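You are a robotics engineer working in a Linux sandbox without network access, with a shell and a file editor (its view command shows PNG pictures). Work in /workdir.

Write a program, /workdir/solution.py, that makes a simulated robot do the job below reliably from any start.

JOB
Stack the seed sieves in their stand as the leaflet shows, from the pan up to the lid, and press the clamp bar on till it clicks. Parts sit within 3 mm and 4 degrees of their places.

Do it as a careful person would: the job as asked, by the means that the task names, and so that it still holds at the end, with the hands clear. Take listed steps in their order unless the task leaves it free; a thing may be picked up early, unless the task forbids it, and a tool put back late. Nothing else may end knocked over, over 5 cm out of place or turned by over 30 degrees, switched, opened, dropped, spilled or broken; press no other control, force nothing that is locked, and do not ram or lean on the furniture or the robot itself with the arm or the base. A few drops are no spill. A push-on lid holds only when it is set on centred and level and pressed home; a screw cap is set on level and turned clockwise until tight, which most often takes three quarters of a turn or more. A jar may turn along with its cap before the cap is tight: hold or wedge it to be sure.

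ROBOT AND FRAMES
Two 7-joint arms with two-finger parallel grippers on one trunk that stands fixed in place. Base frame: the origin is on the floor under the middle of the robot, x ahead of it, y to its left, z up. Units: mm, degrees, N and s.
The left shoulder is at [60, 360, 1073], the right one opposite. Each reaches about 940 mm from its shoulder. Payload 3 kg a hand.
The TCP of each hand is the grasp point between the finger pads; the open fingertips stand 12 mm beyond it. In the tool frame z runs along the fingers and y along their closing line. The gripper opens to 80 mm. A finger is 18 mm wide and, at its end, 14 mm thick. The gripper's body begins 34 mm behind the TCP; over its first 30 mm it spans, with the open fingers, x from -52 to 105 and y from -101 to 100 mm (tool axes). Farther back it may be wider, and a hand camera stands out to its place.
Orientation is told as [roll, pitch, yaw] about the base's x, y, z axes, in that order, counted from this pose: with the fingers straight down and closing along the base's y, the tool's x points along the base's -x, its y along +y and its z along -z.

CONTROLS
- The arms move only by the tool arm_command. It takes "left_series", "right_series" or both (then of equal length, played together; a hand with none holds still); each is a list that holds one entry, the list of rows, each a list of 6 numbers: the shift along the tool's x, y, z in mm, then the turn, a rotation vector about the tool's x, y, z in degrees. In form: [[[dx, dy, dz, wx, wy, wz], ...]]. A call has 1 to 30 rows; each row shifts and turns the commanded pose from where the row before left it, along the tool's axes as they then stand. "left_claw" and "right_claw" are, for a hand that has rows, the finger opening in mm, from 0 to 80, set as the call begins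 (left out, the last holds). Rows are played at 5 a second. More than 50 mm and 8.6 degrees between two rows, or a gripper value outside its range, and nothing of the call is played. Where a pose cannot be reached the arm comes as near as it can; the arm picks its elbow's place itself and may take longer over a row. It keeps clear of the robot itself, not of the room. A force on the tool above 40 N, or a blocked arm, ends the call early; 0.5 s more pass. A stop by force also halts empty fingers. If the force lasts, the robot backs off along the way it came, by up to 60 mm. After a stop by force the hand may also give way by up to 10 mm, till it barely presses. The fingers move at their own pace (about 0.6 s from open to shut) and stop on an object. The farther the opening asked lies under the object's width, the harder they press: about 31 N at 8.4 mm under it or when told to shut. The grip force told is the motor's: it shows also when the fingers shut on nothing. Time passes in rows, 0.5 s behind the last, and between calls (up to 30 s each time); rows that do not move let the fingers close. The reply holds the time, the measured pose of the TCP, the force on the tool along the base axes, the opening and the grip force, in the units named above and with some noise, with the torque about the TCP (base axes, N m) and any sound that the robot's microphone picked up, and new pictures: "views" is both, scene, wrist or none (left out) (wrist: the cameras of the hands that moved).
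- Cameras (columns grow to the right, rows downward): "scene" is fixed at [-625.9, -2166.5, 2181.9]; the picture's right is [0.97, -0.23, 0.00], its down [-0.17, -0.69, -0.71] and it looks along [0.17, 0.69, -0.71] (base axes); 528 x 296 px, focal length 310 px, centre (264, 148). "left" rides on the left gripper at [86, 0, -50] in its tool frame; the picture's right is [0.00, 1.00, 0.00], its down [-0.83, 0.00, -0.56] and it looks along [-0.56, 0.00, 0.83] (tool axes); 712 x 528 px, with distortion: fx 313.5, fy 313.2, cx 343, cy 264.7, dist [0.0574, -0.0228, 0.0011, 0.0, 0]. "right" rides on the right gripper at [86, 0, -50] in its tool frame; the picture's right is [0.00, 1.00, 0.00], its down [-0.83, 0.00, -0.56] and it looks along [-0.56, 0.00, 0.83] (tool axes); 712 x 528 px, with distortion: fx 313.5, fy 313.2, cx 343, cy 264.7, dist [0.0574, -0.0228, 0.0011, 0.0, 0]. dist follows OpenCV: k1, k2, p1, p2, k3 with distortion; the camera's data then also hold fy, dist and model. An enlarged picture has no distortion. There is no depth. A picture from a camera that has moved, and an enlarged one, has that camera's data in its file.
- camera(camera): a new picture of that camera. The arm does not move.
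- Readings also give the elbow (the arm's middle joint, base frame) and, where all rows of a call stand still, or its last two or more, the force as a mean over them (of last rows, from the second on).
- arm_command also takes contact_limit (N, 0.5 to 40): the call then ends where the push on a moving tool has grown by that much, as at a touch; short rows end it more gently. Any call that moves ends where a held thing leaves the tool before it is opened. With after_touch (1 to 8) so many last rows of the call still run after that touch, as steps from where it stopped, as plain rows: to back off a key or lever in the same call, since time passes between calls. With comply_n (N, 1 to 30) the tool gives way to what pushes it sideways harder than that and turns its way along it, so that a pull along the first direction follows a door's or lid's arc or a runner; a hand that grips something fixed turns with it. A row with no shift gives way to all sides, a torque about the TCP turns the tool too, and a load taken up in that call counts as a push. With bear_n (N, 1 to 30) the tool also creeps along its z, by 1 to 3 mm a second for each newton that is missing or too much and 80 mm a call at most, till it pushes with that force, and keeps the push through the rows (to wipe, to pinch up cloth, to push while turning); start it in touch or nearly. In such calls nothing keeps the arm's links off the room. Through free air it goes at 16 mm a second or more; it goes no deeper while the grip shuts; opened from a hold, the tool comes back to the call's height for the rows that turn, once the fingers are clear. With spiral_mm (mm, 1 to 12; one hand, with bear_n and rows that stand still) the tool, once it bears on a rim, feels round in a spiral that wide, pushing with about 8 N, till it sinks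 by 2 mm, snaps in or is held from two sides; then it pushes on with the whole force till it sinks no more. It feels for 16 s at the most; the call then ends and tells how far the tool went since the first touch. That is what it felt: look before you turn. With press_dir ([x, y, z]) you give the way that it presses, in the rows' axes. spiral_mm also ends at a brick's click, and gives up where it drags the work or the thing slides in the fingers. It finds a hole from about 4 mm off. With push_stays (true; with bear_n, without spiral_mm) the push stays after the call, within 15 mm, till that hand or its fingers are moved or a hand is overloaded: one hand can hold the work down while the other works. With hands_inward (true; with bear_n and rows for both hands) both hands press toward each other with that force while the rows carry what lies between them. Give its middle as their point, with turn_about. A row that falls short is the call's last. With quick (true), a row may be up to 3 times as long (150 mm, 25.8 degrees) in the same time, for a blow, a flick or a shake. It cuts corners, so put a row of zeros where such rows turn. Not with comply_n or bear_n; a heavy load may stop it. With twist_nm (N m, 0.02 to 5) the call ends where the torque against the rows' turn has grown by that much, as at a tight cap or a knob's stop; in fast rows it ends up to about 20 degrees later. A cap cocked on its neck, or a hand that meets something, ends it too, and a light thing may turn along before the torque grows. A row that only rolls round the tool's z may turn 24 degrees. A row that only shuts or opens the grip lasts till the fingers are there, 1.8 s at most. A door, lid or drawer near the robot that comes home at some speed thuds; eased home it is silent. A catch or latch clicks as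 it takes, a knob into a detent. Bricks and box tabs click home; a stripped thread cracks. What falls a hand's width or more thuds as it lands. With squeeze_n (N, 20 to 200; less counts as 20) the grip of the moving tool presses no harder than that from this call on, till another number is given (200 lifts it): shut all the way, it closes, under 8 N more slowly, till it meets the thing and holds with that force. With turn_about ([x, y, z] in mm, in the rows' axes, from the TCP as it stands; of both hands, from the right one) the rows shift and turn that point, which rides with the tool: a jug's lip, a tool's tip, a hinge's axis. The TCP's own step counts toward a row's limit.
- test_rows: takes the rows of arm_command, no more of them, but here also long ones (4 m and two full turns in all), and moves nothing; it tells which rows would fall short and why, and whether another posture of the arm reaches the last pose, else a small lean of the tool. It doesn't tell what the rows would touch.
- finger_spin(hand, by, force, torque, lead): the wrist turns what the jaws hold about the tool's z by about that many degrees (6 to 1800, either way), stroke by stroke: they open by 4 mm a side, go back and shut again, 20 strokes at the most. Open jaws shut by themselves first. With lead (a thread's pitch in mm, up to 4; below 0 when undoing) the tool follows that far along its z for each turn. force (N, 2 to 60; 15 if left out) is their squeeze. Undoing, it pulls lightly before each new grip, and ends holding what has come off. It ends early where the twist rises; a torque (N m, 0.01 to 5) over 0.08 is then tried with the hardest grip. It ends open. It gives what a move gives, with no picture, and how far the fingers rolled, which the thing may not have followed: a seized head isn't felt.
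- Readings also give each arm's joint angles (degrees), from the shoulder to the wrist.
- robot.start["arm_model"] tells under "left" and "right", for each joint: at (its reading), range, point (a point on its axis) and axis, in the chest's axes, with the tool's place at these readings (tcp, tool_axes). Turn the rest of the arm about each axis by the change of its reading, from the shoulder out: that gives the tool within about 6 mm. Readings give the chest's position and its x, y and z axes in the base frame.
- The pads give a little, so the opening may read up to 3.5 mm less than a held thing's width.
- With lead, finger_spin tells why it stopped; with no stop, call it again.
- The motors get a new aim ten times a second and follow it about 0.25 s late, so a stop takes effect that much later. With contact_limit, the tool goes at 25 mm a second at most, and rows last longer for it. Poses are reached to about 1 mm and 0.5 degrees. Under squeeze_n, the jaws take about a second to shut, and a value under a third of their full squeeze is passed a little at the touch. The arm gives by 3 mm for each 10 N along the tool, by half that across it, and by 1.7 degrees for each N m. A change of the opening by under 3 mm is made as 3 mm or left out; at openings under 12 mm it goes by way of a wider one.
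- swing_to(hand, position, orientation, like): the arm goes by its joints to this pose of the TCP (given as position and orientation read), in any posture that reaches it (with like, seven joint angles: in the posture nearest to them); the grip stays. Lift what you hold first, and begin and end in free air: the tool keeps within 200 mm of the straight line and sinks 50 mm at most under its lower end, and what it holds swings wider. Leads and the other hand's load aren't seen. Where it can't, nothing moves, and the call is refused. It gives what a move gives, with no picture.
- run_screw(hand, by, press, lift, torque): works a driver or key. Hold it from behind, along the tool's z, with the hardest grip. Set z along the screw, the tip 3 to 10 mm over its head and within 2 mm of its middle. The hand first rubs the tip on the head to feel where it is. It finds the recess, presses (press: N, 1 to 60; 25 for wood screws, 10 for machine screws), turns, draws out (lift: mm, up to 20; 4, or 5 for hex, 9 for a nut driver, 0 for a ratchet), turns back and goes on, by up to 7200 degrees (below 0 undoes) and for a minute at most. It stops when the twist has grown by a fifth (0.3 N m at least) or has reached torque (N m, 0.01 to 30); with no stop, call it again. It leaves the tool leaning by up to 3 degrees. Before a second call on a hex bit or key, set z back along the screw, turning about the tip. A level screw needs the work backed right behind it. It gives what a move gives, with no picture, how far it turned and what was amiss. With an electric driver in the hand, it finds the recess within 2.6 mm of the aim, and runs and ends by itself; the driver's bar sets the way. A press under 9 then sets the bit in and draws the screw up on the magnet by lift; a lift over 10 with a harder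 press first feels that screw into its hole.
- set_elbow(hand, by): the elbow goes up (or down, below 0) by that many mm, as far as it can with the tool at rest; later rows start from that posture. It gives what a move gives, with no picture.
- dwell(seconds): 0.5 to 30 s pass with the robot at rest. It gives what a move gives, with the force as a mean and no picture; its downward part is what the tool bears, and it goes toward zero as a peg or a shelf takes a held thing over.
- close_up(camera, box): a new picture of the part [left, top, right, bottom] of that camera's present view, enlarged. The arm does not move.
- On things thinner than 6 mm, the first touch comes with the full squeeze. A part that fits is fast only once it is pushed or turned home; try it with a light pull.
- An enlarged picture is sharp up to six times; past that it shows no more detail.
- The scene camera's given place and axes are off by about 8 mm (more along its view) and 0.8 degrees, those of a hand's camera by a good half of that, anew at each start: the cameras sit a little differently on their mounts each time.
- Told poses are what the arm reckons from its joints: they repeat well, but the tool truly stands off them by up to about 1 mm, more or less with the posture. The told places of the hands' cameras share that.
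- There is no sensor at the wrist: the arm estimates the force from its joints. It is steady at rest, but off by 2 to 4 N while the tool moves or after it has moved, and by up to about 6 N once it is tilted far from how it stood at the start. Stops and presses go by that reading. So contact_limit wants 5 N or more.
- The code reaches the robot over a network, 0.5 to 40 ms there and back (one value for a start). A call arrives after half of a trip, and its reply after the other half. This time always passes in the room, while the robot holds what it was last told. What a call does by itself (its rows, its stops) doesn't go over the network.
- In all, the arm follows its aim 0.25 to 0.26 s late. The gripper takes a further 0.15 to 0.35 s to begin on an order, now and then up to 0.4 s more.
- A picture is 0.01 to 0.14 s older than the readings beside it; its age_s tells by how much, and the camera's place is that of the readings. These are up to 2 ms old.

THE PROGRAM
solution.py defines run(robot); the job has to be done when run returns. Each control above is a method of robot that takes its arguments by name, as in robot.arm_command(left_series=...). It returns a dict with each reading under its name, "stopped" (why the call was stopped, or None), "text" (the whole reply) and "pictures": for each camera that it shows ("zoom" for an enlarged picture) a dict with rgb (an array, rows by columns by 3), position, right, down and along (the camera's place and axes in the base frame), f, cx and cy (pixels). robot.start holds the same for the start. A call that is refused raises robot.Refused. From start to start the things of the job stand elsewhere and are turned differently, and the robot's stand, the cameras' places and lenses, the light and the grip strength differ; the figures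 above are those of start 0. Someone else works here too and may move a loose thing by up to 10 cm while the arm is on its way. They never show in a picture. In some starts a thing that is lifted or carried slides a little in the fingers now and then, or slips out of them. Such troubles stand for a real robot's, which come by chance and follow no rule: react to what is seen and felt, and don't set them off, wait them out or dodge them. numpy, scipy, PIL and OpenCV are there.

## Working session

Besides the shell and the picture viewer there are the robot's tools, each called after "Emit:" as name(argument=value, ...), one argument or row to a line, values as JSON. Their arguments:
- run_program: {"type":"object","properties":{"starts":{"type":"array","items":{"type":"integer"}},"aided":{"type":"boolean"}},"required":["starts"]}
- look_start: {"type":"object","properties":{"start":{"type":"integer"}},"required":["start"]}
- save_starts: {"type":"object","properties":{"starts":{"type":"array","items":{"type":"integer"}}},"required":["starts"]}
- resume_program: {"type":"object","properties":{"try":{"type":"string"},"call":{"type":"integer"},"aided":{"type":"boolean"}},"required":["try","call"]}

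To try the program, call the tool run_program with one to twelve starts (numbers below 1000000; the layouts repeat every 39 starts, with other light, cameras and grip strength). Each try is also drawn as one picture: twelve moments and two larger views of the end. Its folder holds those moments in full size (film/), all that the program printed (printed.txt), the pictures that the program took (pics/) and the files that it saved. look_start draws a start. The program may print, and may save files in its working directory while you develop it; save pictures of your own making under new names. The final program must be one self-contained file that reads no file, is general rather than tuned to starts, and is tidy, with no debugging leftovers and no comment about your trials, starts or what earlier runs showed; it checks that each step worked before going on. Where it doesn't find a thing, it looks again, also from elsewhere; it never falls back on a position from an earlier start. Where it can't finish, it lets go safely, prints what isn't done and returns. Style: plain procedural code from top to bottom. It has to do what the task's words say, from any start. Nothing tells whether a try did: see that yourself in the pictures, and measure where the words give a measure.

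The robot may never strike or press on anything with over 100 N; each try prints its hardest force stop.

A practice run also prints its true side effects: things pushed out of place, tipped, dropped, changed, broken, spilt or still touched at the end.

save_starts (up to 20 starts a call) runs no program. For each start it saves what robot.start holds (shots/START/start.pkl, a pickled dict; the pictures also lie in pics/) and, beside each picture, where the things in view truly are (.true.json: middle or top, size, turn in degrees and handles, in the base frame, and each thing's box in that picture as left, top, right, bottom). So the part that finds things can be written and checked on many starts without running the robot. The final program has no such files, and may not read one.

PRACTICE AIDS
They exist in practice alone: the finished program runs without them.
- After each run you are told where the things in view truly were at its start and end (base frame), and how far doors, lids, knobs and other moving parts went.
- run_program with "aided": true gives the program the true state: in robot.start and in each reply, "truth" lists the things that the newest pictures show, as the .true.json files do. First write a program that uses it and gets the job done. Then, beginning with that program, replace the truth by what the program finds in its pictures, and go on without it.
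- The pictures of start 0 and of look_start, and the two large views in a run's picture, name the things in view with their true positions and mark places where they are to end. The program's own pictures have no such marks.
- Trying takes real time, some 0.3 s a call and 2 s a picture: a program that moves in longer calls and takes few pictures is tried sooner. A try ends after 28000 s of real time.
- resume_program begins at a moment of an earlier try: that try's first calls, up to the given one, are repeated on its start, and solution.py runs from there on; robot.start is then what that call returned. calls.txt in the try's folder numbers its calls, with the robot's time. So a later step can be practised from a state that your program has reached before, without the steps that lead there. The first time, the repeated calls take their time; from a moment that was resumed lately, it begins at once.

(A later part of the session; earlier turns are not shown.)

```bash
cd /workdir; cat src/e_act.py
```

```text
# ---------------------------------------------------------------- moving

def stance(job, hand):
    """Position, yaw and pitch of a hand."""
    position, axes = tool_pose(job["now"], hand)
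    yaw = bearing(axes[:, 1]) - 90
    return position, yaw, np.degrees(np.arcsin(-axes[:, 2] @ heading(yaw)))


def rows_to(job, hand, goal, step):
    """Rows along a straight line to a stance; the wrist turns the way round that its range allows."""
    first, last = [np.array([*position, wrist_turn(hand, position, yaw), pitch])
                   for position, yaw, pitch in (stance(job, hand), goal)]
    for count in range(int(np.linalg.norm((last - first)[:3]) / step) + 1, 1000):
        poses = [tool_pose(job["now"], hand)]
        poses += [(at[:3], tool_axes(at[3] - wrist_turn(hand, at[:3], 0.0), at[4]))
                  for at in np.linspace(first, last, count + 1)[1:]]
        rows = np.array([[*(end - start) @ axes, *Rotation.from_matrix(axes.T @ after).as_rotvec(degrees=True)]
                         for (start, axes), (end, after) in zip(poses, poses[1:])])
        if np.linalg.norm(rows[:, 3:], axis=1).max() < 8.3:
            return rows.tolist()


def heed(job, reply):
    """Keep a reply, and tell whether the move was stopped. Raises RuntimeError if the held part is gone."""
    job["now"] = reply
    if job["held"] and reply[job["hand"] + "_gripper_width"] < GRIPS[job["held"]["name"]][1] - 8:
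        job["held"] = None
        raise RuntimeError("it slipped out of the fingers")
    return bool(reply["stopped"])


def move(job, hand, position, yaw, pitch, step=25.0, **options):
    """Go along a straight line to a stance, and tell whether the move was stopped."""
    rows = rows_to(job, hand, (position, yaw, pitch), step)
    return any(heed(job, job["robot"].arm_command(**{hand + "_series": [rows[first:first + 30]]}, **options))
               for first in range(0, len(rows), 30))


def set_jaws(job, hand, opening):
    if abs(job["now"][hand + "_gripper_width"] - opening) > 2:
        heed(job, job["robot"].arm_command(**{hand + "_series": [[[0.0] * 6]], hand + "_claw": opening}))
    return job["now"][hand + "_gripper_width"]


def settle(job, hand, position, yaw, pitch, within=0.7, **options):
    """Go to a stance that is close by, and make up for what the arm falls short."""
    for _ in range(4):
        at, now_yaw, now_pitch = stance(job, hand)
        if max(np.linalg.norm(at - position), abs(wrap(now_yaw - yaw)), abs(now_pitch - pitch)) < within:
            return
        move(job, hand, position, yaw, pitch, step=15.0, **options)
    if np.linalg.norm(stance(job, hand)[0] - position) > within + 3:
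        raise RuntimeError("the hand did not get there")


def feel_to(job, hand, position, yaw, pitch):
    """Go among the things on the table, slowly, so that an unexpected touch stops the hand."""
    for limit in (9.0, 12.0):
        if not move(job, hand, position, yaw, pitch, step=45.0, contact_limit=limit):
            return
    raise RuntimeError("something is in the hand's way")


def rise(job, hand, height):
    position, yaw, pitch = stance(job, hand)
    if position[2] < height - 10:
        move(job, hand, np.append(position[:2], height), yaw, pitch)


def swing(job, hand, position, yaw, pitch, swivel=0.0):
    """Go high over the table to a stance, or as far out towards it as is easy, ending with the elbow up.

    If the robot finds no way, the hand first goes upright at a middling reach.
    """
    rise(job, hand, CRUISE)
    axes = tool_axes(yaw, pitch)
    out = (position - WRIST_BACK * axes[:, 2] - shoulder(hand)) * [1, 1, 0]
    position = position - out + unit(out) * min(np.linalg.norm(out), 740.0)
    easy = np.append((shoulder(hand) + unit(out) * 560)[:2], position[2])
    for detour in ([(easy, *stance(job, hand)[1:]), (easy, yaw, 0.0)], [(position, yaw, pitch)]):
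        try:
            reply = job["robot"].swing_to(hand=hand, position=position.tolist(), orientation=[0.0, float(pitch), float(wrap(yaw))],
                                          like=np.array(posture(hand, position, axes, swivel)).tolist())
        except job["robot"].Refused:
            reply = None
        if heed(job, reply) if reply else any(move(job, hand, *goal) for goal in detour):
            raise RuntimeError("something is in the arm's way")
        if reply:
            return


def park(job, hand):
    spot = PARK * [1, SIDE[hand], 1]
    if np.linalg.norm(stance(job, hand)[0] - spot) > 20:
        swing(job, hand, spot, -90.0 * SIDE[hand], 0.0)


def change_to(job, hand):
    """Work with one hand, and keep the other out of its way."""
    park(job, "right" if hand == "left" else "left")
    job["hand"] = hand


def travel(job, hand, position, yaw, pitch):
    """Go over everything on the table to a stance above a position."""
    change_to(job, hand)
    at, now_yaw, now_pitch = stance(job, hand)
    if max(np.linalg.norm((at - position)[:2]), abs(wrap(now_yaw - yaw)), abs(now_pitch - pitch)) > 4:
        cloud = obstacles(job)
        swivel = max(SWIVELS, key=lambda swivel: min(arm_room(hand, position, tool_axes(yaw, pitch), swivel, cloud), 2 * LEAST_ROOM))
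        swing(job, hand, np.append(position[:2], CRUISE), yaw, pitch, swivel)
        settle(job, hand, np.append(position[:2], TRANSIT), yaw, pitch, within=2.0)


# ---------------------------------------------------------------- looking

def look(job, hand):
    return make_view({**job["now"], **job["robot"].camera(camera=hand)}, hand, job["mounts"][hand])


def note_label(place, marks):
    place["marks"] = place.get("marks", 0) / 4 + marks
    place["label"], place["sharpness"] = label_of(place["marks"])


def survey(job):
    """Find the stand, the leaflet and the parts that are still to be stacked; look from more places if one is missing."""
    loose = [name for name in PARTS if name not in job["seated"]]
    views = []
    for outlooks in (OUTLOOKS, MORE_OUTLOOKS):
        for hand in sorted(SIDE, key=lambda hand: hand != job["hand"]):
            change_to(job, hand)
            for (x, y, z), yaw, pitch in outlooks:
                swing(job, hand, np.array([x, y * SIDE[hand], z], float), yaw * SIDE[hand], pitch)
                set_jaws(job, hand, 80.0)
                views.append(look(job, hand))
        if not job["sights"]:
            locate(views, job["mounts"], [], STACK, 12)
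        places, sights = locate(views, job["mounts"], job["sights"], loose + ["stand"], 5)
        if len(places) > len(loose):
            break
    job["sights"] += sights
    if "stand" not in places:
        raise RuntimeError("the stand is not to be seen")
    for name in set(SIEVES) & set(places):
        note_label(places[name], sum(wall_marks(view, name, places[name]["centre"], np.eye(3)) for view in views))
    places["leaflet"] = find_leaflet(views)
    job.update(places=places, bare=bare_table(views), surveyed=True)


def inspect(job, hand, name, slack):
    """Look closely at a part that stands on the table, and correct its place and the camera's mount."""
    view, place = look(job, hand), job["places"][name]
    fitted, quality = fit_upright(view, name, place, slack)
    if quality < 0.55:
        raise RuntimeError("it is not where it was")
    if np.linalg.norm((fitted["centre"] - place["centre"])[:2]) > 5:
        place = {"centre": np.append(fitted["centre"][:2], TABLE), "yaw": fitted["yaw"]}
    job["sights"].append(sight_of(view, place, fitted))
    adjust(job["mounts"], job["sights"])
    fitted = fit_upright(view, name, fitted, 3)[0]
    job["places"][name] = place = dict(place, centre=np.append(fitted["centre"][:2], TABLE), yaw=fitted["yaw"])
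    if name in SIEVES:
        note_label(place, wall_marks(view, name, fitted["centre"], np.eye(3)))


def look_at_held(job, hand):
    """Measure how the part sits in the fingers, where it may have slid. Gives the view, with that part blanked out."""
    view, held = look(job, hand), job["held"]
    name, (position, tool) = held["name"], tool_pose(job["now"], hand)
    slack = [1.5, 1.5, 2, 0, 2 if name in SIEVES else 0.5, 0]
    fits = [fit(view, name, position + tool @ (held["centre"] + UP * slide), tool @ held["axes"], slack) for slide in (0, 4, 8, 12, -4)]
    centre, axes, quality = fits[np.argmax([found[2] - 0.02 * k for k, found in enumerate(fits)])]
    held["seen"] = quality > 0.35
    if held["seen"]:
        held.update(centre=(centre - position) @ tool, axes=tool.T @ axes)
        if name in SIEVES:
            note_label(held, wall_marks(view, name, centre, axes))
    blank_out(view, name, position + tool @ held["centre"], tool @ held["axes"])
    return view


def check_stand(job, view):
    """Make sure that the stand is where it was, and let the view add to what is known of it."""
    stand = job["places"]["stand"]
    fitted, quality = fit_upright(view, "base" if job["seated"] else "stand", stand, 6)
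    if quality < 0.4 or np.linalg.norm((fitted["centre"] - stand["centre"])[:2]) > 7:
        raise RuntimeError("the stand is not where it was")
    job["sights"].append(sight_of(view, stand, fitted))
    adjust(job["mounts"], job["sights"])


def seat_seen(job, view, name):
    """Where to seat a part: in the one below, and as near to the stand's axis as the play between them allows."""
    seat = seat_of(job, name)
    fitted, quality = fit_upright(view, "base" if job["seated"] else "stand", job["places"]["stand"], 3)
    if quality > 0.5:
        seat[:2] = fitted["centre"][:2]
    if name in SIEVES[1:] + ["lid"]:
        fitted, quality = fit_upright(view, job["seated"][-1], {"centre": seat - UP * PITCH, "yaw": None}, 3)
        off = (fitted["centre"] - seat) * [1, 1, 0]
        if quality > 0.55:
            seat += off * ramp(1.0 / np.linalg.norm(off), 1.0, 0.0)
    return seat


def look_at_stack(job, hand, name):
    """Find a part that lies on the stack. Gives its place, and whether that is right."""
    view, seat, stand = look(job, hand), seat_of(job, name), job["places"]["stand"]
    level = turned(UP * stand["yaw"])
    centre, axes, quality = fit(view, "footed pan" if name == "pan" else name, seat, level, [3, 3, 3, 3, 3, 0])
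    if quality < 0.7:
        centre, axes, quality = max([(centre, axes, quality + 0.1)] + [
            fit(view, name, seat + UP * 4, turned(8 * heading(way)) @ level, [4, 4, 4, 8, 8, 0]) for way in np.arange(0.0, 360.0, 60.0)
        ], key=lambda found: found[2])
    if quality < 0.5:
        raise RuntimeError("it is not to be seen")
    place = {"centre": centre, "yaw": stand["yaw"] if name == "bar" else None}
    right = np.linalg.norm((centre - seat)[:2]) < 4 and centre[2] - seat[2] < 3 and axes[2, 2] > np.cos(np.radians(4))
    if name in SIEVES:
        note_label(place, np.roll(wall_marks(view, name, centre, axes), round(stand["yaw"])))
        right &= abs(wrap(place["label"] - stand["yaw"] - job["front"])) < 3.5
    elif name == "lid":
        far_rim = heading(bearing(seat - camera_pose(view)[0]) + np.arange(-60.0, 61.0, 3.0))
        covered = seat + UP * SPIGOT + far_rim[:, None] * np.arange(RADIUS - 4, RADIUS + 1)[:, None]
        right &= sample(view["maps"][SIEVES[-1]], project(view, covered)).max(1).mean() < 0.1
    return place, right


# ---------------------------------------------------------------- handling

def hover(job, hand, point, yaw, pitch, opening):
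    """Bring the open hand to where it looks down on a point."""
    travel(job, hand, point, yaw, pitch)
    set_jaws(job, hand, opening)
    feel_to(job, hand, point + UP * LOOK_HEIGHT, yaw, pitch)


def approach(job, name):
    """Bring a hand over a part, planning anew until a close look bears the plan out."""
    plan = None
    for _ in range(5):
        last, plan = plan, plan_for(job, name)
        if plan is None:
            raise RuntimeError("no hand can get at it")
        if last and last["hand"] == plan["hand"] and abs(wrap(last["yaw"] - plan["yaw"])) + abs(last["pitch"] - plan["pitch"]) < 20:
            break
        hover(job, plan["hand"], plan["point"], plan["yaw"], plan["pitch"], 0.0 if "end" in plan else GRIPS[name][2])
        inspect(job, plan["hand"], name, 8)
    return plan


def reach_down(job, hand, point, yaw, pitch, opening):
    travel(job, hand, point, yaw, pitch)
    set_jaws(job, hand, opening)
    feel_to(job, hand, point + UP * 25, yaw, pitch)
    settle(job, hand, point + UP * 25, yaw, pitch, within=1.2)
    feel_to(job, hand, point, yaw, pitch)


def shove(job, plan):
    """Slide a part over the table with the shut fingertips."""
    hand, yaw, pitch = plan["hand"], plan["yaw"], plan["pitch"]
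    reach_down(job, hand, plan["point"], yaw, pitch, 0.0)
    job["surveyed"] = False
    move(job, hand, plan["end"], yaw, pitch, contact_limit=14.0)
    move(job, hand, stance(job, hand)[0] - 4 * unit(plan["end"] - plan["point"]), yaw, pitch)


def grip(job, hand, name, place):
    """Close the fingers on a part that lies between them."""
    _, width, opening = GRIPS[name]
    if abs(set_jaws(job, hand, 0.0) - width) > 4:
        set_jaws(job, hand, opening)
        raise RuntimeError("the fingers did not close on it")
    (position, tool), yaw = tool_pose(job["now"], hand), stance(job, hand)[1]
    job["held"] = {"name": name, "centre": (place["centre"] - position) @ tool * [1, 0, 1],
                   "axes": tool.T @ turned(UP * yaw), "from": stance(job, hand)}
    if name in SIEVES:
        note_label(job["held"], np.roll(place["marks"], -round(yaw)) / 4)


def level_stance(held, centre, yaw):
    """The stance in which the held part is level, with its underside at centre."""
    pitch = level_pitch(held["axes"][:, 2])
    return centre - tool_axes(yaw, pitch) @ held["centre"], yaw, pitch


def touch_down(job, hand, centre, yaw):
    """Lower the held part till it rests. Gives how far above centre it did."""
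    position, yaw, pitch = level_stance(job["held"], centre, yaw)
    for _ in range(2):
        move(job, hand, position - UP * 4, yaw, pitch, step=1.5, contact_limit=6.0)
        left = stance(job, hand)[0][2] - position[2]
        if left < 2 or job["now"][hand + "_ft_force"][2] > 4:
            break
    return left


def let_go(job, hand):
    name, job["held"] = job["held"]["name"], None
    set_jaws(job, hand, GRIPS[name][2])
    rise(job, hand, stance(job, hand)[0][2] + LOOK_HEIGHT)


def set_down(job, hand, spot, yaw):
    """Stand the held part on the table."""
    held = job["held"]
    travel(job, hand, *level_stance(held, spot, yaw))
    feel_to(job, hand, *level_stance(held, spot + UP * 18, yaw))
    touch_down(job, hand, spot, yaw)
    job["places"][held["name"]] = place = {"centre": spot.copy(), "yaw": yaw if held["name"] == "bar" else None}
    if "marks" in held:
        note_label(place, np.roll(held["marks"], round(yaw)) / 4)
    let_go(job, hand)


def put_back(job):
    """Return the held part to where it was taken from."""
    hand, (position, yaw, pitch) = job["hand"], job["held"]["from"]
    travel(job, hand, position, yaw, pitch)
    move(job, hand, position + UP * 15, yaw, pitch, contact_limit=9.0)
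    move(job, hand, position - UP * 3, yaw, pitch, step=2.0, contact_limit=6.0)
    let_go(job, hand)


def line_up(job, hand, name, gap):
    """Hold the part level at a gap over its seat, going by views that show both. Gives the seat and the yaw."""
    held, stand = job["held"], job["places"]["stand"]
    seat, yaw = seat_of(job, name), stance(job, hand)[1]
    feel_to(job, hand, *level_stance(held, seat + UP * (gap + 8), yaw))
    for _ in range(3):
        seat = seat_seen(job, look_at_held(job, hand), name)
        if not held["seen"]:
            raise RuntimeError("it has shifted in the fingers")
        if name in SIEVES:
            yaw = stand["yaw"] + job["front"] - held["label"]
        elif name == "bar":
            yaw += wrap(2 * (stand["yaw"] - yaw)) / 2
        if room(hand, *level_stance(held, seat, yaw), GRIPS[name][2], obstacles(job, but=name)) < -1:
            raise RuntimeError("the hand has no room to seat it")
        goal, (position, now_yaw, now_pitch) = level_stance(held, seat + UP * gap, yaw), stance(job, hand)
        settle(job, hand, *goal, contact_limit=9.0)
        if max(np.linalg.norm((goal[0] - position)[:2]), abs(wrap(now_yaw - yaw)) / 2, abs(now_pitch - goal[2]) / 2) < 2.5:
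            break
    return seat, yaw


def nest(job, hand, name):
    """Lower the held part into the one below; if it will not go in, that one is to be looked at again."""
    for shift in (0.0, 2.0, -2.0):
        seat, yaw = line_up(job, hand, name, SPIGOT + 4)
        if touch_down(job, hand, seat + heading(yaw) * shift, yaw) < SPIGOT / 2:
            return
    del job["seated"][-1:]
    raise RuntimeError("it does not go in")


def clamp(job, hand):
    """Lower the bar on to the pins and press it until it clicks."""
    for shift in (0.0, 1.0, -1.0):
        seat, yaw = line_up(job, hand, "bar", 21)
        if touch_down(job, hand, seat + heading(yaw) * shift + UP * 4, yaw) < 8:
            position, yaw, pitch = stance(job, hand)
            move(job, hand, position - UP * 22, yaw, pitch, step=0.8, contact_limit=32.0)
            if "snap" in str(job["now"].get("heard")):
                return
    raise RuntimeError("it does not click")


def fetch(job, name):
    """Bring a part from the table over the stand, or else to where that can be done."""
    plan = approach(job, name)
    if "end" in plan:
        shove(job, plan)
        return
    hand = plan["hand"]
    reach_down(job, hand, plan["point"], plan["yaw"], plan["pitch"], GRIPS[name][2])
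    inspect(job, hand, name, 4)
    grip(job, hand, name, job["places"].pop(name))
    if "spot" in plan:
        set_down(job, hand, plan["spot"], plan["put"])
        return
    travel(job, hand, *level_stance(job["held"], seat_of(job, name), plan["put"]))
    check_stand(job, look_at_held(job, hand))


def review(job, name):
    """Look at the part on top of the stack: count it as seated, or take it up again."""
    hand = job["hand"]
    position, yaw, pitch = stance(job, hand)
    if np.linalg.norm((position - seat_of(job, name))[:2]) > 20:
        ways = ways_in(job, name)
        if not ways:
            raise RuntimeError("no hand can get at its seat")
        _, hand, yaw, pitch = max(ways)
        hover(job, hand, grip_point(name, seat_of(job, name), yaw, pitch), yaw, pitch, GRIPS[name][2])
    place, right = look_at_stack(job, hand, name)
    if right:
        job["seated"].append(name)
        return
    reach_down(job, hand, grip_point(name, place["centre"], yaw, pitch), yaw, pitch, GRIPS[name][2])
    grip(job, hand, name, place)


def choose_front(job):
    """The long side of the stand to which most labels can be turned in one go."""
    def merit(front):
        trial = dict(job, front=front)
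        ways = {name: ways_in(trial, name) for name in SIEVES if name in job["places"]}
        return sum(5 * bool(own) + bool(direct_plan(trial, name, job["places"][name], own, obstacles(job, but=name), 2 * LEAST_ROOM))
                   for name, own in ways.items())

    return max((90.0, -90.0), key=merit)


def next_move(job, name):
    """Do the next thing that a part needs. One that is not on the table is looked for on the stack."""
    if not job["surveyed"]:
        survey(job)
    job["front"] = job["front"] or choose_front(job)
    early = [part for part in PARTS if part in job["places"] and hemmed_in(job, part)]
    if early:
        fetch(job, early[0])
    elif name in job["places"]:
        fetch(job, name)
    else:
        review(job, name)
    if job["held"] and name == "bar":
        clamp(job, job["hand"])
        job["seated"].append(name)
    elif job["held"]:
        nest(job, job["hand"], name)
    if job["held"]:
        let_go(job, job["hand"])


def run(robot):
    job = {"robot": robot, "now": robot.start, "hand": "left", "held": None, "seated": [], "front": None,
           "places": {}, "surveyed": False, "mounts": {hand: np.zeros(6) for hand in SIDE}, "sights": []}
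    for hand in SIDE:
        rise(job, hand, CRUISE + 60)
    moves = []
    while len(job["seated"]) < len(PARTS) and moves.count(PARTS[len(job["seated"])]) < 14:
        moves.append(PARTS[len(job["seated"])])
        try:
            if job["held"]:
                put_back(job)
            next_move(job, moves[-1])
        except (RuntimeError, robot.Refused) as trouble:
            print(f"{moves[-1]}: {trouble}")
            job["surveyed"] = False
    if job["held"]:
        put_back(job)
    for hand in SIDE:
        park(job, hand)
    left = PARTS[len(job["seated"]):]
    print("Not in place: " + ", ".join(left) if left else "The sieves are stacked and the bar has clicked home.")
```

```bash
cd /workdir; cat dev/debug.py dev/build.sh dev/ed.py dev/base.py dev/data.py dev/t_replay.py dev/t_tip.py dev/t_pick.py; cat /tmp/replay_old.txt
```

```text
# ======== development appendix
import pickle as _pk, time as _time, traceback as _tb
_D = {'f': None, 'job': None, 'T': {}, 'views': []}
_N = {'seed pan': 'pan', 'sieve lid': 'lid', 'clamp bar': 'bar', 'sieve stand': 'stand', 'leaflet': 'leaflet', **{c + ' sieve': c for c in SIEVES}}
def _fmt(v):
    if isinstance(v, np.ndarray): return '[' + ' '.join(f'{x:.1f}' for x in v.ravel()[:9]) + ']'
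    if isinstance(v, (float, np.floating)): return f'{v:.2f}'
    if isinstance(v, dict): return '{' + ' '.join(f'{k}={_fmt(x)}' for k, x in v.items() if k not in ('marks', 'axes', 'from')) + '}'
    if isinstance(v, (list, tuple)): return '(' + ' '.join(_fmt(x) for x in v) + ')'
    return str(v)
def _log(*a):
    t = _D['job']['now'].get('clock', 0) if _D['job'] else 0
    _D['f'].write(f'{t:6.1f} ' + ' '.join(_fmt(x) for x in a) + '\n'); _D['f'].flush()
class _Robot:
    def __init__(s, r): s.r = r; s.start = r.start; s.Refused = r.Refused; s.n = 0
    def __getattr__(s, k):
        def call(**kw):
            s.n += 1
            try: rep = getattr(s.r, k)(**kw)
            except s.Refused as e: _log('REFUSED', k, e); raise
            for t in rep.get('truth') or []:
                if t['name'] in _N: _D['T'][_N[t['name']]] = t
            if k == 'arm_command':
                h = 'left' if 'left_series' in kw else 'right'
                o = {a: b for a, b in kw.items() if 'series' not in a}
                _log(f'      #{s.n}', h[0], len(kw[h + '_series'][0]), o if o else '', '->', np.array(rep[h + '_position']), np.array(rep[h + '_orientation']), 'F', np.array(rep[h + '_ft_force']), 'w', rep[h + '_gripper_width'], (rep['stopped'] or '')[:90], rep.get('heard') or '', 'elbow', np.round(rep[h + '_elbow']).astype(int).tolist())
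            elif k == 'swing_to':
                h = kw['hand']; _log(f'      #{s.n} swing', h[0], '->', np.array(rep[h + '_position']), np.array(rep[h + '_orientation']), 'J', np.round(rep[h + '_joint angles']).astype(int).tolist(), 'w', rep[h + '_gripper_width'], (rep['stopped'] or '')[:90], rep.get('heard') or '', 'elbow', np.round(rep[h + '_elbow']).astype(int).tolist())
            elif k == 'camera':
                h = kw['camera']; now = {**_D['job']['now'], **rep}
                pic = dict(rep['pictures'][h]); pic['rgb'] = cv2.imencode('.jpg', pic['rgb'], [cv2.IMWRITE_JPEG_QUALITY, 97, cv2.IMWRITE_JPEG_SAMPLING_FACTOR, cv2.IMWRITE_JPEG_SAMPLING_FACTOR_444])[1]
                with open('views.pkl', 'ab') as f:
                    _pk.dump(dict(n=s.n, hand=h, reading={**{a: b for a, b in now.items() if a.startswith(h)}, 'pictures': {h: pic}}, mount=_D['job']['mounts'][h].copy(), truth=rep.get('truth'),
                              held=_D['job']['held'], places=_D['job']['places'], seated=_D['job']['seated'], by=[x.name for x in _tb.extract_stack()[:-2] if x.name != 'outer'][-2:]), f)
                _log(f'      #{s.n} picture', h)
            return rep
        return call
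def _err(name, centre):
    t = _D['T'].get('stand' if name == 'base' else name)
    return '' if t is None else 'err' + _fmt(np.array([centre[0] - t['centre'][0], centre[1] - t['centre'][1], centre[2] - t['foot_top_z'][0]])) + f" true yaw {t['yaw']} tilt {t['tilt']}"
def _wrap(name, after):
    inner = globals()[name]
    def outer(*a, **k):
        t0 = _time.process_time()
        if a and isinstance(a[0], dict) and 'robot' in a[0] and _D['job'] is None: _D['job'] = a[0]
        try: r = inner(*a, **k)
        except RuntimeError as e: _log('!!', name, e); raise
        if after: after(r, _time.process_time() - t0, *a, **k)
        return r
    globals()[name] = outer
def _after_survey(r, dt, job):
    _log('survey', dt, job['mounts'])
    for n, p in job['places'].items(): _log('   ', n, p, _err(n, p['centre']))
    _pk.dump({k: v for k, v in job.items() if k in ('places', 'bare', 'hand', 'seated', 'front')}, open(f"survey{int(job['now']['clock'])}.pkl", 'wb'))
def _after_fit(r, dt, view, name, centre, axes, slack):
    if not any(x.name in ('locate', '<listcomp>') for x in _tb.extract_stack()):
        _log('   fit', name, r[0], 'moved', r[0] - centre, 'yaw', bearing(r[1][:, 0]), 'tilt', np.degrees(r[1][:2, 2]), 'q', r[2], _err(name, r[0]))
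_wrap('rise', None)
_wrap('survey', _after_survey); _wrap('fit', _after_fit)
_wrap('plan_for', lambda r, dt, job, name: _log('PLAN', name, r, dt))
_wrap('note_label', lambda r, dt, place, marks: _log('   label', place['label'], 'sharp', f"{place['sharpness']:.3f}", 'this', label_of(marks)))
_wrap('inspect', lambda r, dt, job, hand, name, slack: _log('inspect', name, job['places'][name], job['mounts'][hand]))
_wrap('touch_down', lambda r, dt, *a: _log('touch_down left', r))
_wrap('look_at_held', lambda r, dt, job, hand: _log('   held', job['held'], _err(job['held']['name'], tool_pose(job['now'], hand)[0] + tool_pose(job['now'], hand)[1] @ job['held']['centre'])))
_wrap('look_at_stack', lambda r, dt, job, hand, name: _log('SEATED' if r[1] else '!! not seated', name, r[0]))
_wrap('choose_front', lambda r, dt, job: _log('front', r, dt))
_wrap('next_move', None); _wrap('put_back', None); _wrap('seat_seen', lambda r, dt, job, view, name: _log('   aim', r, _err('stand', r), 'consensus', _err('stand', job['places']['stand']['centre'])))
_run = run
def run(robot):
    _D['f'] = open('log.txt', 'w')
    try: _run(_Robot(robot))
    except Exception: _log(_tb.format_exc()); raise
    _log('END')
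#!/bin/bash
cd /workdir; cat src/a_head.py src/b_vision.py src/c_fit.py src/d_plan.py src/e_act.py > solution.py
[ "$1" = final ] || cat dev/debug.py >> solution.py
python3 -c "import solution" && wc -l solution.py
def sub(f,a,b):
    s=open(f).read(); assert s.count(a)==1,(f,a,s.count(a)); open(f,'w').write(s.replace(a,b))
def between(f,a,b,new):
    s=open(f).read(); i=s.index(a); j=s.index(b,i) if b else len(s); open(f,'w').write(s[:i]+new+s[j:])
A,B,C,D,E=['/workdir/src/'+x+'.py' for x in 'a_head b_vision c_fit d_plan e_act'.split()]
import numpy as np, cv2, pickle
from scipy.spatial.transform import Rotation as Rot
R0=np.diag([-1.,1,-1])
CAM_P=np.array([86.2,0,-50]); 
CAM_R=np.array([[0,1,0],[-.827,0,-.562],[-.562,0,.827]])
S={'aim':{},'log':[]}
def ori(rpy): return Rot.from_euler('xyz',rpy,degrees=True).as_matrix()@R0
def pose(h): return np.array(S['r'][h+'_position'],float), ori(S['r'][h+'_orientation'])
def rows_to(p0,Ra,p1,Rb,step=40,turn=8):
    rv=Rot.from_matrix(Ra.T@Rb).as_rotvec(degrees=True)
    n=max(1,int(np.ceil(max(np.linalg.norm(p1-p0)/step,np.linalg.norm(rv)/turn))))
    rows=[];R=Ra
    for i in range(n):
        rows.append([*(R.T@(p1-p0)/n),*(rv/n)]); R=R@Rot.from_rotvec(rv/n,degrees=True).as_matrix()
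    return [[float(v) for v in r] for r in rows]
def extra(r): return ' '.join(l for l in r['text'].split('\n') if not l.startswith(('stopped in','left_','right_','chest','clock','right joints','left joints')))
def go(robot,h,p,R,step=40,claw=None,**k):
    p=np.array(p,float)
    rows=rows_to(*S['aim'].get(h,pose(h)),p,R,step)
    if claw is not None: k[h+'_claw']=claw
    for i in range(0,len(rows),30):
        S['r']=r=robot.arm_command(**{h+'_series':[rows[i:i+30]]},**k)
    q,Q=pose(h)
    S['aim'][h]=(p,R)
    if r['stopped'] or 'bear_n' in k: S['aim'][h]=(q,R)
    print('go',np.round(p,1),'err',np.round(q-p,1),round(np.degrees(Rot.from_matrix(Q.T@R).magnitude()),2),(r['stopped'] or '')[:70],'F',r[h+'_ft_force'],'w',r[h+'_gripper_width'],r[h+'_grasp_force'],'t',r['clock'],extra(r))
    return r
def claw(robot,h,w,n=4,**k):
    S['r']=r=robot.arm_command(**{h+'_series':[[[0]*6]*n],h+'_claw':w},**k)
    print('claw',w,r[h+'_position'],(r['stopped'] or '')[:70],'F',r[h+'_ft_force'],'w',r[h+'_gripper_width'],r[h+'_grasp_force'],'t',r['clock'],extra(r))
def box_of(pic,P,rad):
    d=np.array(P)-pic['position']; z=d@pic['along']
    u=pic['cx']+pic['f']*(d@pic['right'])/z; v=pic['cy']+pic['f']*(d@pic['down'])/z; r=rad*pic['f']/z
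    return [int(max(0,u-r*1.35)),int(max(0,v-r)),int(min(712,u+r*1.35)),int(min(528,v+r))]
def look_from(C,T,yaw):
    C=np.array(C,float);T=np.array(T,float)
    a=(T-C)/np.linalg.norm(T-C); r=np.array([-np.sin(np.radians(yaw)),np.cos(np.radians(yaw)),0]); r-=a*(r@a); r/=np.linalg.norm(r)
    R=np.array([r,np.cross(a,r),a]).T@CAM_R
    R=Rot.from_matrix(R).as_matrix()
    return C-R@CAM_P,R
def snap(robot,h,tag,box=None):
    r=robot.camera(camera=h) if box is None else robot.close_up(camera=h,box=box)
    pc=r['pictures'][h if box is None else 'zoom']
    S['log'].append(dict(tag=tag,hand=h,pose=pose(h),pic=pc,truth=r.get('truth'))); pickle.dump(S['log'],open('log.pkl','wb'))
    if r.get('truth'): S['T']={**S.get('T',{}),**{t['name']:t for t in r['truth']}}
    return pc
import pickle,glob,sys,numpy as np,cv2,importlib.util
from scipy.spatial.transform import Rotation as Rot
NAMES={'seed pan':'pan','sieve lid':'lid','clamp bar':'bar','sieve stand':'stand','leaflet':'leaflet',**{c+' sieve':c for c in 'blue green yellow orange red'.split()}}
def load(parts='a_head b_vision c_fit d_plan e_act'.split()):
    import types,os
    m=types.ModuleType('sol'); src=''.join(open(f'/workdir/src/{p}.py').read() for p in parts if os.path.exists(f'/workdir/src/{p}.py'))
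    open('/tmp/sol.py','w').write(src); exec(compile(src,'/tmp/sol.py','exec'),m.__dict__); return m
def reading(l,w=80):
    h=l['hand']; p,R=l['pose']
    return {'pictures':{h:l['pic']},h+'_position':p,h+'_orientation':Rot.from_matrix(R@np.diag([-1.,1,-1])).as_euler('xyz',degrees=True),h+'_gripper_width':w}
def truth(L):
    T={}
    for l in L:
        for t in l['truth'] or []:
            if t['name'] in NAMES: T.setdefault(NAMES[t['name']],t)
    return T
SURVEYS=sorted(glob.glob('/workdir/runs/009_start*/log.pkl'))
def overlay(S,view,name,centre,axes,size=300,im=None,crop=True):
    eye=(S.camera_pose(view)[0]-centre)@axes; E=S.outline(name,eye)
    px,n,off,st,seen=S.find_edges(view,E,centre,axes,3)
    c=(px.min(0)+px.max(0))/2; r=(px.max(0)-px.min(0)).max()*.62+4; s=size/2/r
    rgb=view['picture']['rgb'][...,::-1].astype('f'); 
    M=np.array([[s,0,size/2-s*c[0]],[0,s,size/2-s*c[1]]]); im=cv2.warpAffine(rgb,M,(size,size),flags=cv2.INTER_CUBIC)
    im=(255*np.clip(im/max(np.percentile(im,97),1),0,1)**.7).astype('u1')
    for p,o,t,f in zip(px,off,st,seen):
        q=(p-c)*s+size/2
        if np.abs(q).max()<1e4: cv2.circle(im,(int(q[0]*16),int(q[1]*16)),16,(128,128,128) if not f else (0,255,0) if t>.5 and abs(o)<1.5 else (0,0,255),-1,cv2.LINE_AA,4)
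    return im
def sheet(tiles,cols,f='view/m.png'):
    tiles=list(tiles)
    while len(tiles)%cols: tiles.append(np.zeros_like(tiles[0]))
    cv2.imwrite(f,np.vstack([np.hstack(tiles[i:i+cols]) for i in range(0,len(tiles),cols)]))
from layouts import things
def layout(s):
    T={NAMES[k]:t for k,t in things(s).items() if k in NAMES}
    for f in glob.glob('runs/00[789]_start*/log.pkl'):
        if int(f.split('start')[1].split('/')[0])%39==s:
            for k,t in truth(pickle.load(open(f,'rb'))).items(): T.setdefault(k,t)
    return T
def views_of(run):
    out=[]
    with open(f'/workdir/runs/{run}/views.pkl','rb') as f:
        while True:
            try: v=pickle.load(f)
            except EOFError: return out
            v['T']={NAMES[t['name']]:t for t in v['truth'] or [] if t['name'] in NAMES}; out.append(v)
def view_of(S,v,mount=None):
    h=v['hand']; r=dict(v['reading']); pic=dict(r['pictures'][h]); pic['rgb']=cv2.imdecode(pic['rgb'],1); r['pictures']={h:pic}
    return S.make_view(r,h,v['mount'].copy() if mount is None else mount)
import sys,os,collections; sys.path.insert(0,'/workdir/dev')
from data import *
S=load(); np.set_printoptions(precision=1,suppress=True,linewidth=220)
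for k in 'swing set_jaws change_to'.split(): setattr(S,k,lambda *a,**k:None)
S.find_leaflet=lambda views:dict(centre=np.zeros(3),yaw=0.)
under=lambda t:np.array(t['centre'][:2]+[t['centre'][2]-t['size'][2]/2 if t['name']!='sieve stand' else 740])
tunder=lambda t:np.array(t['centre'][:2]+[t['foot_top_z'][0]],float)
def replay(run,R):
    V=views_of(run); it=iter(V); cur={}
    job=dict(hand='left',held=None,seated=[],front=90,places=None,surveyed=False,mounts={h:np.zeros(6) for h in S.SIDE},sights=[])
    def look(job,hand):
        v=cur['q'].pop(0) if cur['q'] else None
        if v is None: raise StopIteration
        job['now']=v['reading']; cur['view']=view_of(S,v,job['mounts'][v['hand']]); return cur['view']
    S.look=look; i=0; fits=[]
    inner=S.fit
    def fit(view,name,c,a,slack): r=inner(view,name,c,a,slack); fits.append((name,r)); return r
    S.fit=fit
    true_m=np.load(f'runs/{run}/mounts.npy').reshape(2,6) if os.path.exists(f'runs/{run}/mounts.npy') else np.zeros((2,6))
    while i<len(V):
        v=V[i]; h=v['hand']; by=v['by']; job['seated']=list(v['seated']); n=S.PARTS[min(7,len(v['seated']))]; T=v['T']; cur['q']=[v]; i+=1; fits.clear(); tag=(run[4:],v['n'],n); job['hand']=h
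        kind='pan' if n=='pan' else 'sieve' if n in S.SIEVES else n
        try:
            if 'survey' in by:
                while i<len(V) and 'survey' in V[i]['by']: cur['q'].append(V[i]); i+=1
                if job['places'] is None:
                    S.survey(job); R['survey mount'].append((tag,np.concatenate([job['mounts'][k][:3]-true_m[j][:3] for j,k in enumerate(S.SIDE)]),1))
                    for k,p in job['places'].items():
                        if k in T and k!='leaflet': R['survey'].append((tag+(k,),(p['centre']-tunder(T[k]))[:2],1))
            elif n not in T: continue
            elif 'inspect' in by or 'take' in by:
                p=v['places'][n]; t=T[n]
                if np.linalg.norm(p['centre']-tunder(t))>6: continue
                if n not in job['places'] or np.linalg.norm(job['places'][n]['centre']-p['centre'])>6: job['places'][n]=dict(p)
                at='take' in by or by[-2]=='fetch'
                job['now']=v['reading']; S.inspect(job,h,n,4 if at else 8); A=S.turned(S.UP*S.stance(job,h)[1])
                R[('take ' if at else 'inspect ')+kind].append((tag,(fits[-1][1][0]-tunder(t))@A,fits[0][1][2]))
                if at:
                    S.set_jaws=lambda *a:S.GRIPS[n][1]; S.grip(job,h,n,job['places'][n]); R['mount'].append((tag,job['mounts'][h][:3]-true_m[list(S.SIDE).index(h)][:3],1))
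            elif 'look_at_held' in by and job['held'] and job['held']['name']==n:
                view=S.look_at_held(job,h); p,tool=S.tool_pose(job['now'],h); A=S.turned(S.UP*S.stance(job,h)[1]); hc=p+tool@job['held']['centre']; up=tool@job['held']['axes'][:,2]
                if T[n]['tilt']<3: R['held '+kind].append((tag,np.append((hc-tunder(T[n]))@A,np.degrees(up@A[:,0])),max(f[1][2] for f in fits)))
                fits.clear()
                if 'line_up' in by and 'stand' in T and T[n]['tilt']<3:
                    aim=S.seat_seen(job,view,n); ref=tunder(T['stand']); R['aim '+kind].append((tag,((aim-ref-hc+tunder(T[n]))@A)[:2],fits[0][1][2]))
                    R['base'].append((tag,(fits[0][1][0]-ref)@A,fits[0][1][2]))
                    if len(fits)>1 and fits[1][0] in T: R['below'].append((tag,(fits[1][1][0]-tunder(T[fits[1][0]]))@A,fits[1][1][2]))
                elif 'set_down' not in by and 'line_up' not in by: S.check_stand(job,view); R['stand'].append((tag,(job['places']['stand']['centre']-tunder(T['stand']))[:2],fits[0][1][2]))
            elif ('check_seated' in by or 'look_at_stack' in by) and n!='bar':
                job['front']=90 if n not in S.SIEVES or abs(S.wrap(T[n]['yaw']-90-job['places']['stand']['yaw']-90))<90 else -90
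                place,right=S.look_at_stack(job,h,n); A=S.turned(S.UP*S.stance(job,h)[1]); c,a,q=next(f[1] for f in fits if f[1][0] is place['centre'])
                good=T[n]['tilt']<3 and T[n]['foot_top_z'][0]<S.seat_of(job,n)[2]+2
                if good: R['seated '+kind].append((tag,np.concatenate([(c-tunder(T[n]))@A,np.degrees(a[:,2]@A)[:2]]),q))
                if n in S.SIEVES: R['label'].append((tag,np.array([S.wrap(place['label']-T[n]['yaw']+90),S.wrap(2*(T[n]['yaw']-T['stand']['yaw']))/2]),1))
                if right!=good or not good: print('  seated?',tag,right,'true tilt',T[n]['tilt'],'est',np.degrees(np.arccos(a[2,2])).round(1),'dz',(c-S.seat_of(job,n)),'err',c-tunder(T[n]),'q',round(q,2),flush=True)
        except (RuntimeError,StopIteration) as e: print('  !!',tag,by[-2:],e,[(f[0],round(f[1][2],2)) for f in fits[:6]],flush=True)
    S.fit=inner
def report(R):
    for k,L in sorted(R.items()):
        E=np.array([l[1] for l in L]); Q=np.array([l[2] for l in L]); w=np.argsort(-np.abs(E).max(1))[:2]
        print(f'{k:14s} n={len(L):3d} mean',E.mean(0),'sd',E.std(0),'q %.2f/%.2f'%(np.median(Q),Q.min()),'worst',*[f'{L[j][0][0][5:]}#{L[j][0][1]}{L[j][1]}' for j in w])
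if __name__=='__main__':
    from multiprocessing import Pool
    def one(run):
        R=collections.defaultdict(list); replay(run,R); return dict(R)
    runs=[r for r in sorted(os.listdir('runs')) if r.startswith(tuple(sys.argv[1:])) and os.path.exists(f'runs/{r}/views.pkl')]
    R=collections.defaultdict(list)
    with Pool(2) as p:
        for r in p.map(one,runs,1):
            for k,L in r.items(): R[k]+=L
    report(R); pickle.dump(dict(R),open('/tmp/R.pkl','wb'))
import sys,time; sys.path.insert(0,'/workdir/dev')
from data import *
S=load(); np.set_printoptions(precision=2,suppress=True,linewidth=220)
CASES=[('015_start96','red',[314,335,356]),('022_start0','orange',[170,175,180]),('020_start0','lid',[251,256,261,136]),('016_start109','pan',[51,72])]
if __name__=='__main__':
  tiles=[]
  for run,name,ns in CASES:
    for v in views_of(run):
        if v['n'] not in ns: continue
        view=view_of(S,v); t=v['T'][name]; t0=time.time()
        fits=S.fit_any_way(view,name,np.array(t['centre'])+[5,-5,0]); fits.sort(key=lambda f:-f[2]); seen=[]
        print(run,v['n'],name,t['centre'],t['tilt'],round(time.time()-t0,1))
        for c,a,q in fits:
            if all(a[:,2]@u<.9 for u in seen) and len(seen)<3:
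                seen.append(a[:,2]); print('    q %.2f'%q,'tilt %.0f'%np.degrees(np.arccos(a[2,2])),'up',a[:,2],'mid err',c+a[:,2]*13.5-t['centre'],'low %.1f'%((c[2]+S.hull_points(name,10)@a[2]).min()-740))
                if len(seen)<3: tiles.append(overlay(S,view,name,c,a,230))
  sheet(tiles,6)
import sys,os; sys.path.insert(0,'/workdir/dev')
from data import *
S=load(); np.set_printoptions(precision=1,suppress=True,linewidth=220)
tiles=[]
for a in sys.argv[1:]:
    run,n=a.split('#'); run=[r for r in os.listdir('runs') if r.endswith(run) and os.path.exists(f'runs/{r}/views.pkl')]; run=sorted(run)[-1]
    v=[v for v in views_of(run) if v['n']==int(n)][0]
    im=view_of(S,v)['picture']['rgb'][...,::-1].astype('f'); im=(255*np.clip(im/np.percentile(im,98),0,1)**.8).astype('u1')
    tiles.append(im); nm=S.PARTS[min(7,len(v['seated']))]; print(run,n,v['by'],nm,{k:v['T'].get(nm,{}).get(k) for k in('centre','tilt','yaw')},v['reading'][v['hand']+'_position'],v['reading'][v['hand']+'_orientation'],v['reading'][v['hand']+'_gripper_width'])
sheet(tiles,min(len(tiles),2))
  seated? ('start96', 270, 'orange') False true tilt 0 est 0.4 dz [ 7.2 -5.4 -0.8] err [-0.3 -0.7 -0.8] q 0.96
  !! ('start109', 51, 'pan') ['approach', 'inspect'] it is not where it was [('pan', np.float64(0.52))]
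  !! ('start109', 72, 'pan') ['approach', 'inspect'] it is not where it was [('pan', np.float64(0.53))]
  !! ('start109', 93, 'pan') ['approach', 'inspect'] it is not where it was [('pan', np.float64(0.51))]
  !! ('start109', 114, 'pan') ['approach', 'inspect'] it is not where it was [('pan', np.float64(0.52))]
  !! ('start109', 135, 'pan') ['approach', 'inspect'] it is not where it was [('pan', np.float64(0.53))]
  !! ('start109', 156, 'pan') ['approach', 'inspect'] it is not where it was [('pan', np.float64(0.54))]
  !! ('start109', 177, 'pan') ['approach', 'inspect'] it is not where it was [('pan', np.float64(0.53))]
  !! ('start109', 198, 'pan') ['approach', 'inspect'] it is not where it was [('pan', np.float64(0.52))]
  !! ('start109', 219, 'pan') ['approach', 'inspect'] it is not where it was [('pan', np.float64(0.5))]
  !! ('start109', 240, 'pan') ['approach', 'inspect'] it is not where it was [('pan', np.float64(0.52))]
  !! ('start109', 261, 'pan') ['approach', 'inspect'] it is not where it was [('pan', np.float64(0.48))]
  !! ('start109', 282, 'pan') ['approach', 'inspect'] it is not where it was [('pan', np.float64(0.51))]
  !! ('start109', 303, 'pan') ['approach', 'inspect'] it is not where it was [('pan', np.float64(0.52))]
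aim bar        n= 23 mean [0.3 0. ] sd [0.6 0.8] q 0.78/0.59 worst 106#258[ 1.2 -1.9] 95#337[0.4 1.9]
aim lid        n= 23 mean [ 0.3 -0.1] sd [0.7 0.6] q 0.67/0.57 worst 104#193[-1.5 -1.6] 115#242[ 1.5 -0.4]
aim pan        n= 23 mean [ 0.3 -0.1] sd [0.4 0.4] q 0.78/0.68 worst 114#31[ 0.9 -0.4] 94#32[ 0.9 -0.2]
aim sieve      n=138 mean [1.1 0. ] sd [1.2 0.9] q 0.83/0.13 worst 96#241[9.5 0.4] 96#183[ 8.8 -1.8]
base           n=207 mean [ 0.4  0.1 -1.6] sd [0.9 0.9 0.9] q 0.80/0.13 worst 96#264[-0.4  6.6 -1.2] 96#183[ 6.4 -2.  -0.4]
below          n=135 mean [ 0.3 -0.  -0.7] sd [0.8 0.7 0.7] q 0.75/0.37 worst 96#241[ 4.9 -1.3  0.5] 91#138[-0.2  0.1 -2.4]
held bar       n= 46 mean [-0.2  0.2  0.4 -0.1] sd [0.6 0.7 0.4 0.2] q 0.69/0.49 worst 95#335[ 0.1 -1.8  1.1  0.1] 95#337[ 0.1 -1.7  0.4  0. ]
held lid       n= 46 mean [0.  0.1 0.3 0.1] sd [0.8 0.6 0.9 0.2] q 0.86/0.64 worst 93#250[-2.   0.6  2.8 -0.4] 98#224[-0.3  0.8  2.2 -0.2]
held pan       n= 49 mean [ 0.   0.3  0.5 -0.1] sd [0.7 0.8 0.5 0.3] q 0.77/0.47 worst 91#49[ 0.5  2.2 -1.1 -0.3] 115#29[-1.   2.   0.6 -0.2]
held sieve     n=260 mean [-0.5  0.   0.7 -0.2] sd [0.7 0.7 0.5 0.6] q 0.88/0.66 worst 114#182[-2.7 -0.2  1.6  2.2] 114#72[ 0.2 -0.1  1.8 -2.6]
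inspect bar    n= 44 mean [-0.3  0.1  0.1] sd [0.7 0.6 0.4] q 0.90/0.65 worst 99#305[-1.8  0.5  0.4] 99#289[-1.8  1.   0.7]
inspect lid    n= 24 mean [ 0.9  0.1 -0.3] sd [1.1 0.6 0.7] q 0.93/0.86 worst 97#221[ 2.7 -0.5 -0.4] 108#228[ 2.5  0.3 -1. ]
inspect pan    n= 29 mean [ 0.5  0.3 -0.5] sd [0.8 0.9 0.8] q 0.98/0.89 worst 109#21[ 3.  -1.2 -3.2] 93#21[ 2.1  1.3 -1.2]
inspect sieve  n=199 mean [ 0.4  0.  -0.7] sd [0.7 0.7 0.5] q 0.91/0.70 worst 110#119[ 3.   0.1 -1. ] 114#62[ 2.7 -0.4 -1.5]
label          n=121 mean [-0.1  0.1] sd [0.7 1.3] q 1.00/1.00 worst 112#57[0. 3.] 99#173[0. 3.]
mount          n=256 mean [ 1.2  0.1 -1.2] sd [2.7 2.6 4.8] q 1.00/1.00 worst 114#199[  4.5   3.1 -11. ] 114#154[  4.5   3.3 -11. ]
seated lid     n= 23 mean [-0.1  0.1 -0.5 -0.2 -0.1] sd [0.6 0.6 0.6 0.3 0.3] q 0.95/0.90 worst 103#226[-1.4  0.4 -2.1  0.1  0. ] 110#264[ 0.7  1.2  0.1 -0.5 -0.3]
seated pan     n= 25 mean [ 0.9  0.2 -1.3 -0.3  0. ] sd [0.7 0.6 0.7 0.3 0.2] q 0.78/0.72 worst 93#38[ 2.8  0.6 -1.6 -0.3  0.1] 112#36[ 2.3  0.5 -1.8 -0.6 -0.2]
seated sieve   n=121 mean [ 0.3 -0.  -1.   0.3  0. ] sd [0.7 0.7 0.6 0.4 0.3] q 0.88/0.72 worst 105#155[-0.8  0.3 -3.3  1.5 -0.8] 103#60[ 0.2  0.3 -3.   0.6 -0.1]
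stand          n=189 mean [-0.2  0.1] sd [0.5 0.7] q 0.81/0.56 worst 110#149[-0.1  2. ] 110#127[0. 2.]
survey         n=234 mean [-0.  0.] sd [0.9 1. ] q 1.00/1.00 worst 109#5[4.  1.8] 109#5[ 3.3 -0.9]
survey mount   n= 26 mean [ 0.6  0.8 -2.   1.7 -0.  -1.3] sd [2.2 2.  5.2 2.  1.8 4. ] q 1.00/1.00 worst 101#4[ -0.1   2.3 -11.6   1.5   0.9   1.3] 92#5[ 3.7  0.6 -8.9 -0.2 -0.3  3.5]
take bar       n= 32 mean [-0.3  0.1  0.2] sd [0.8 0.6 0.3] q 0.90/0.63 worst 110#298[ 1.8 -0.9 -0.1] 99#308[-1.7  0.5  0.6]
take lid       n= 24 mean [0.2 0.1 0.4] sd [0.9 0.6 0.5] q 0.75/0.57 worst 91#231[1.7 0.1 0.2] 93#245[-1.4  1.   1. ]
take pan       n= 28 mean [0.1 0.4 0.2] sd [0.8 0.8 0.3] q 0.96/0.71 worst 109#24[ 2.3 -1.  -0.8] 110#24[1.5 1.8 0.1]
take sieve     n=172 mean [-0.5  0.1  0.2] sd [0.9 0.7 0.4] q 0.84/0.56 worst 95#205[ 2.8 -1.3  0.2] 96#196[-2.7 -0.7  0.6]
```

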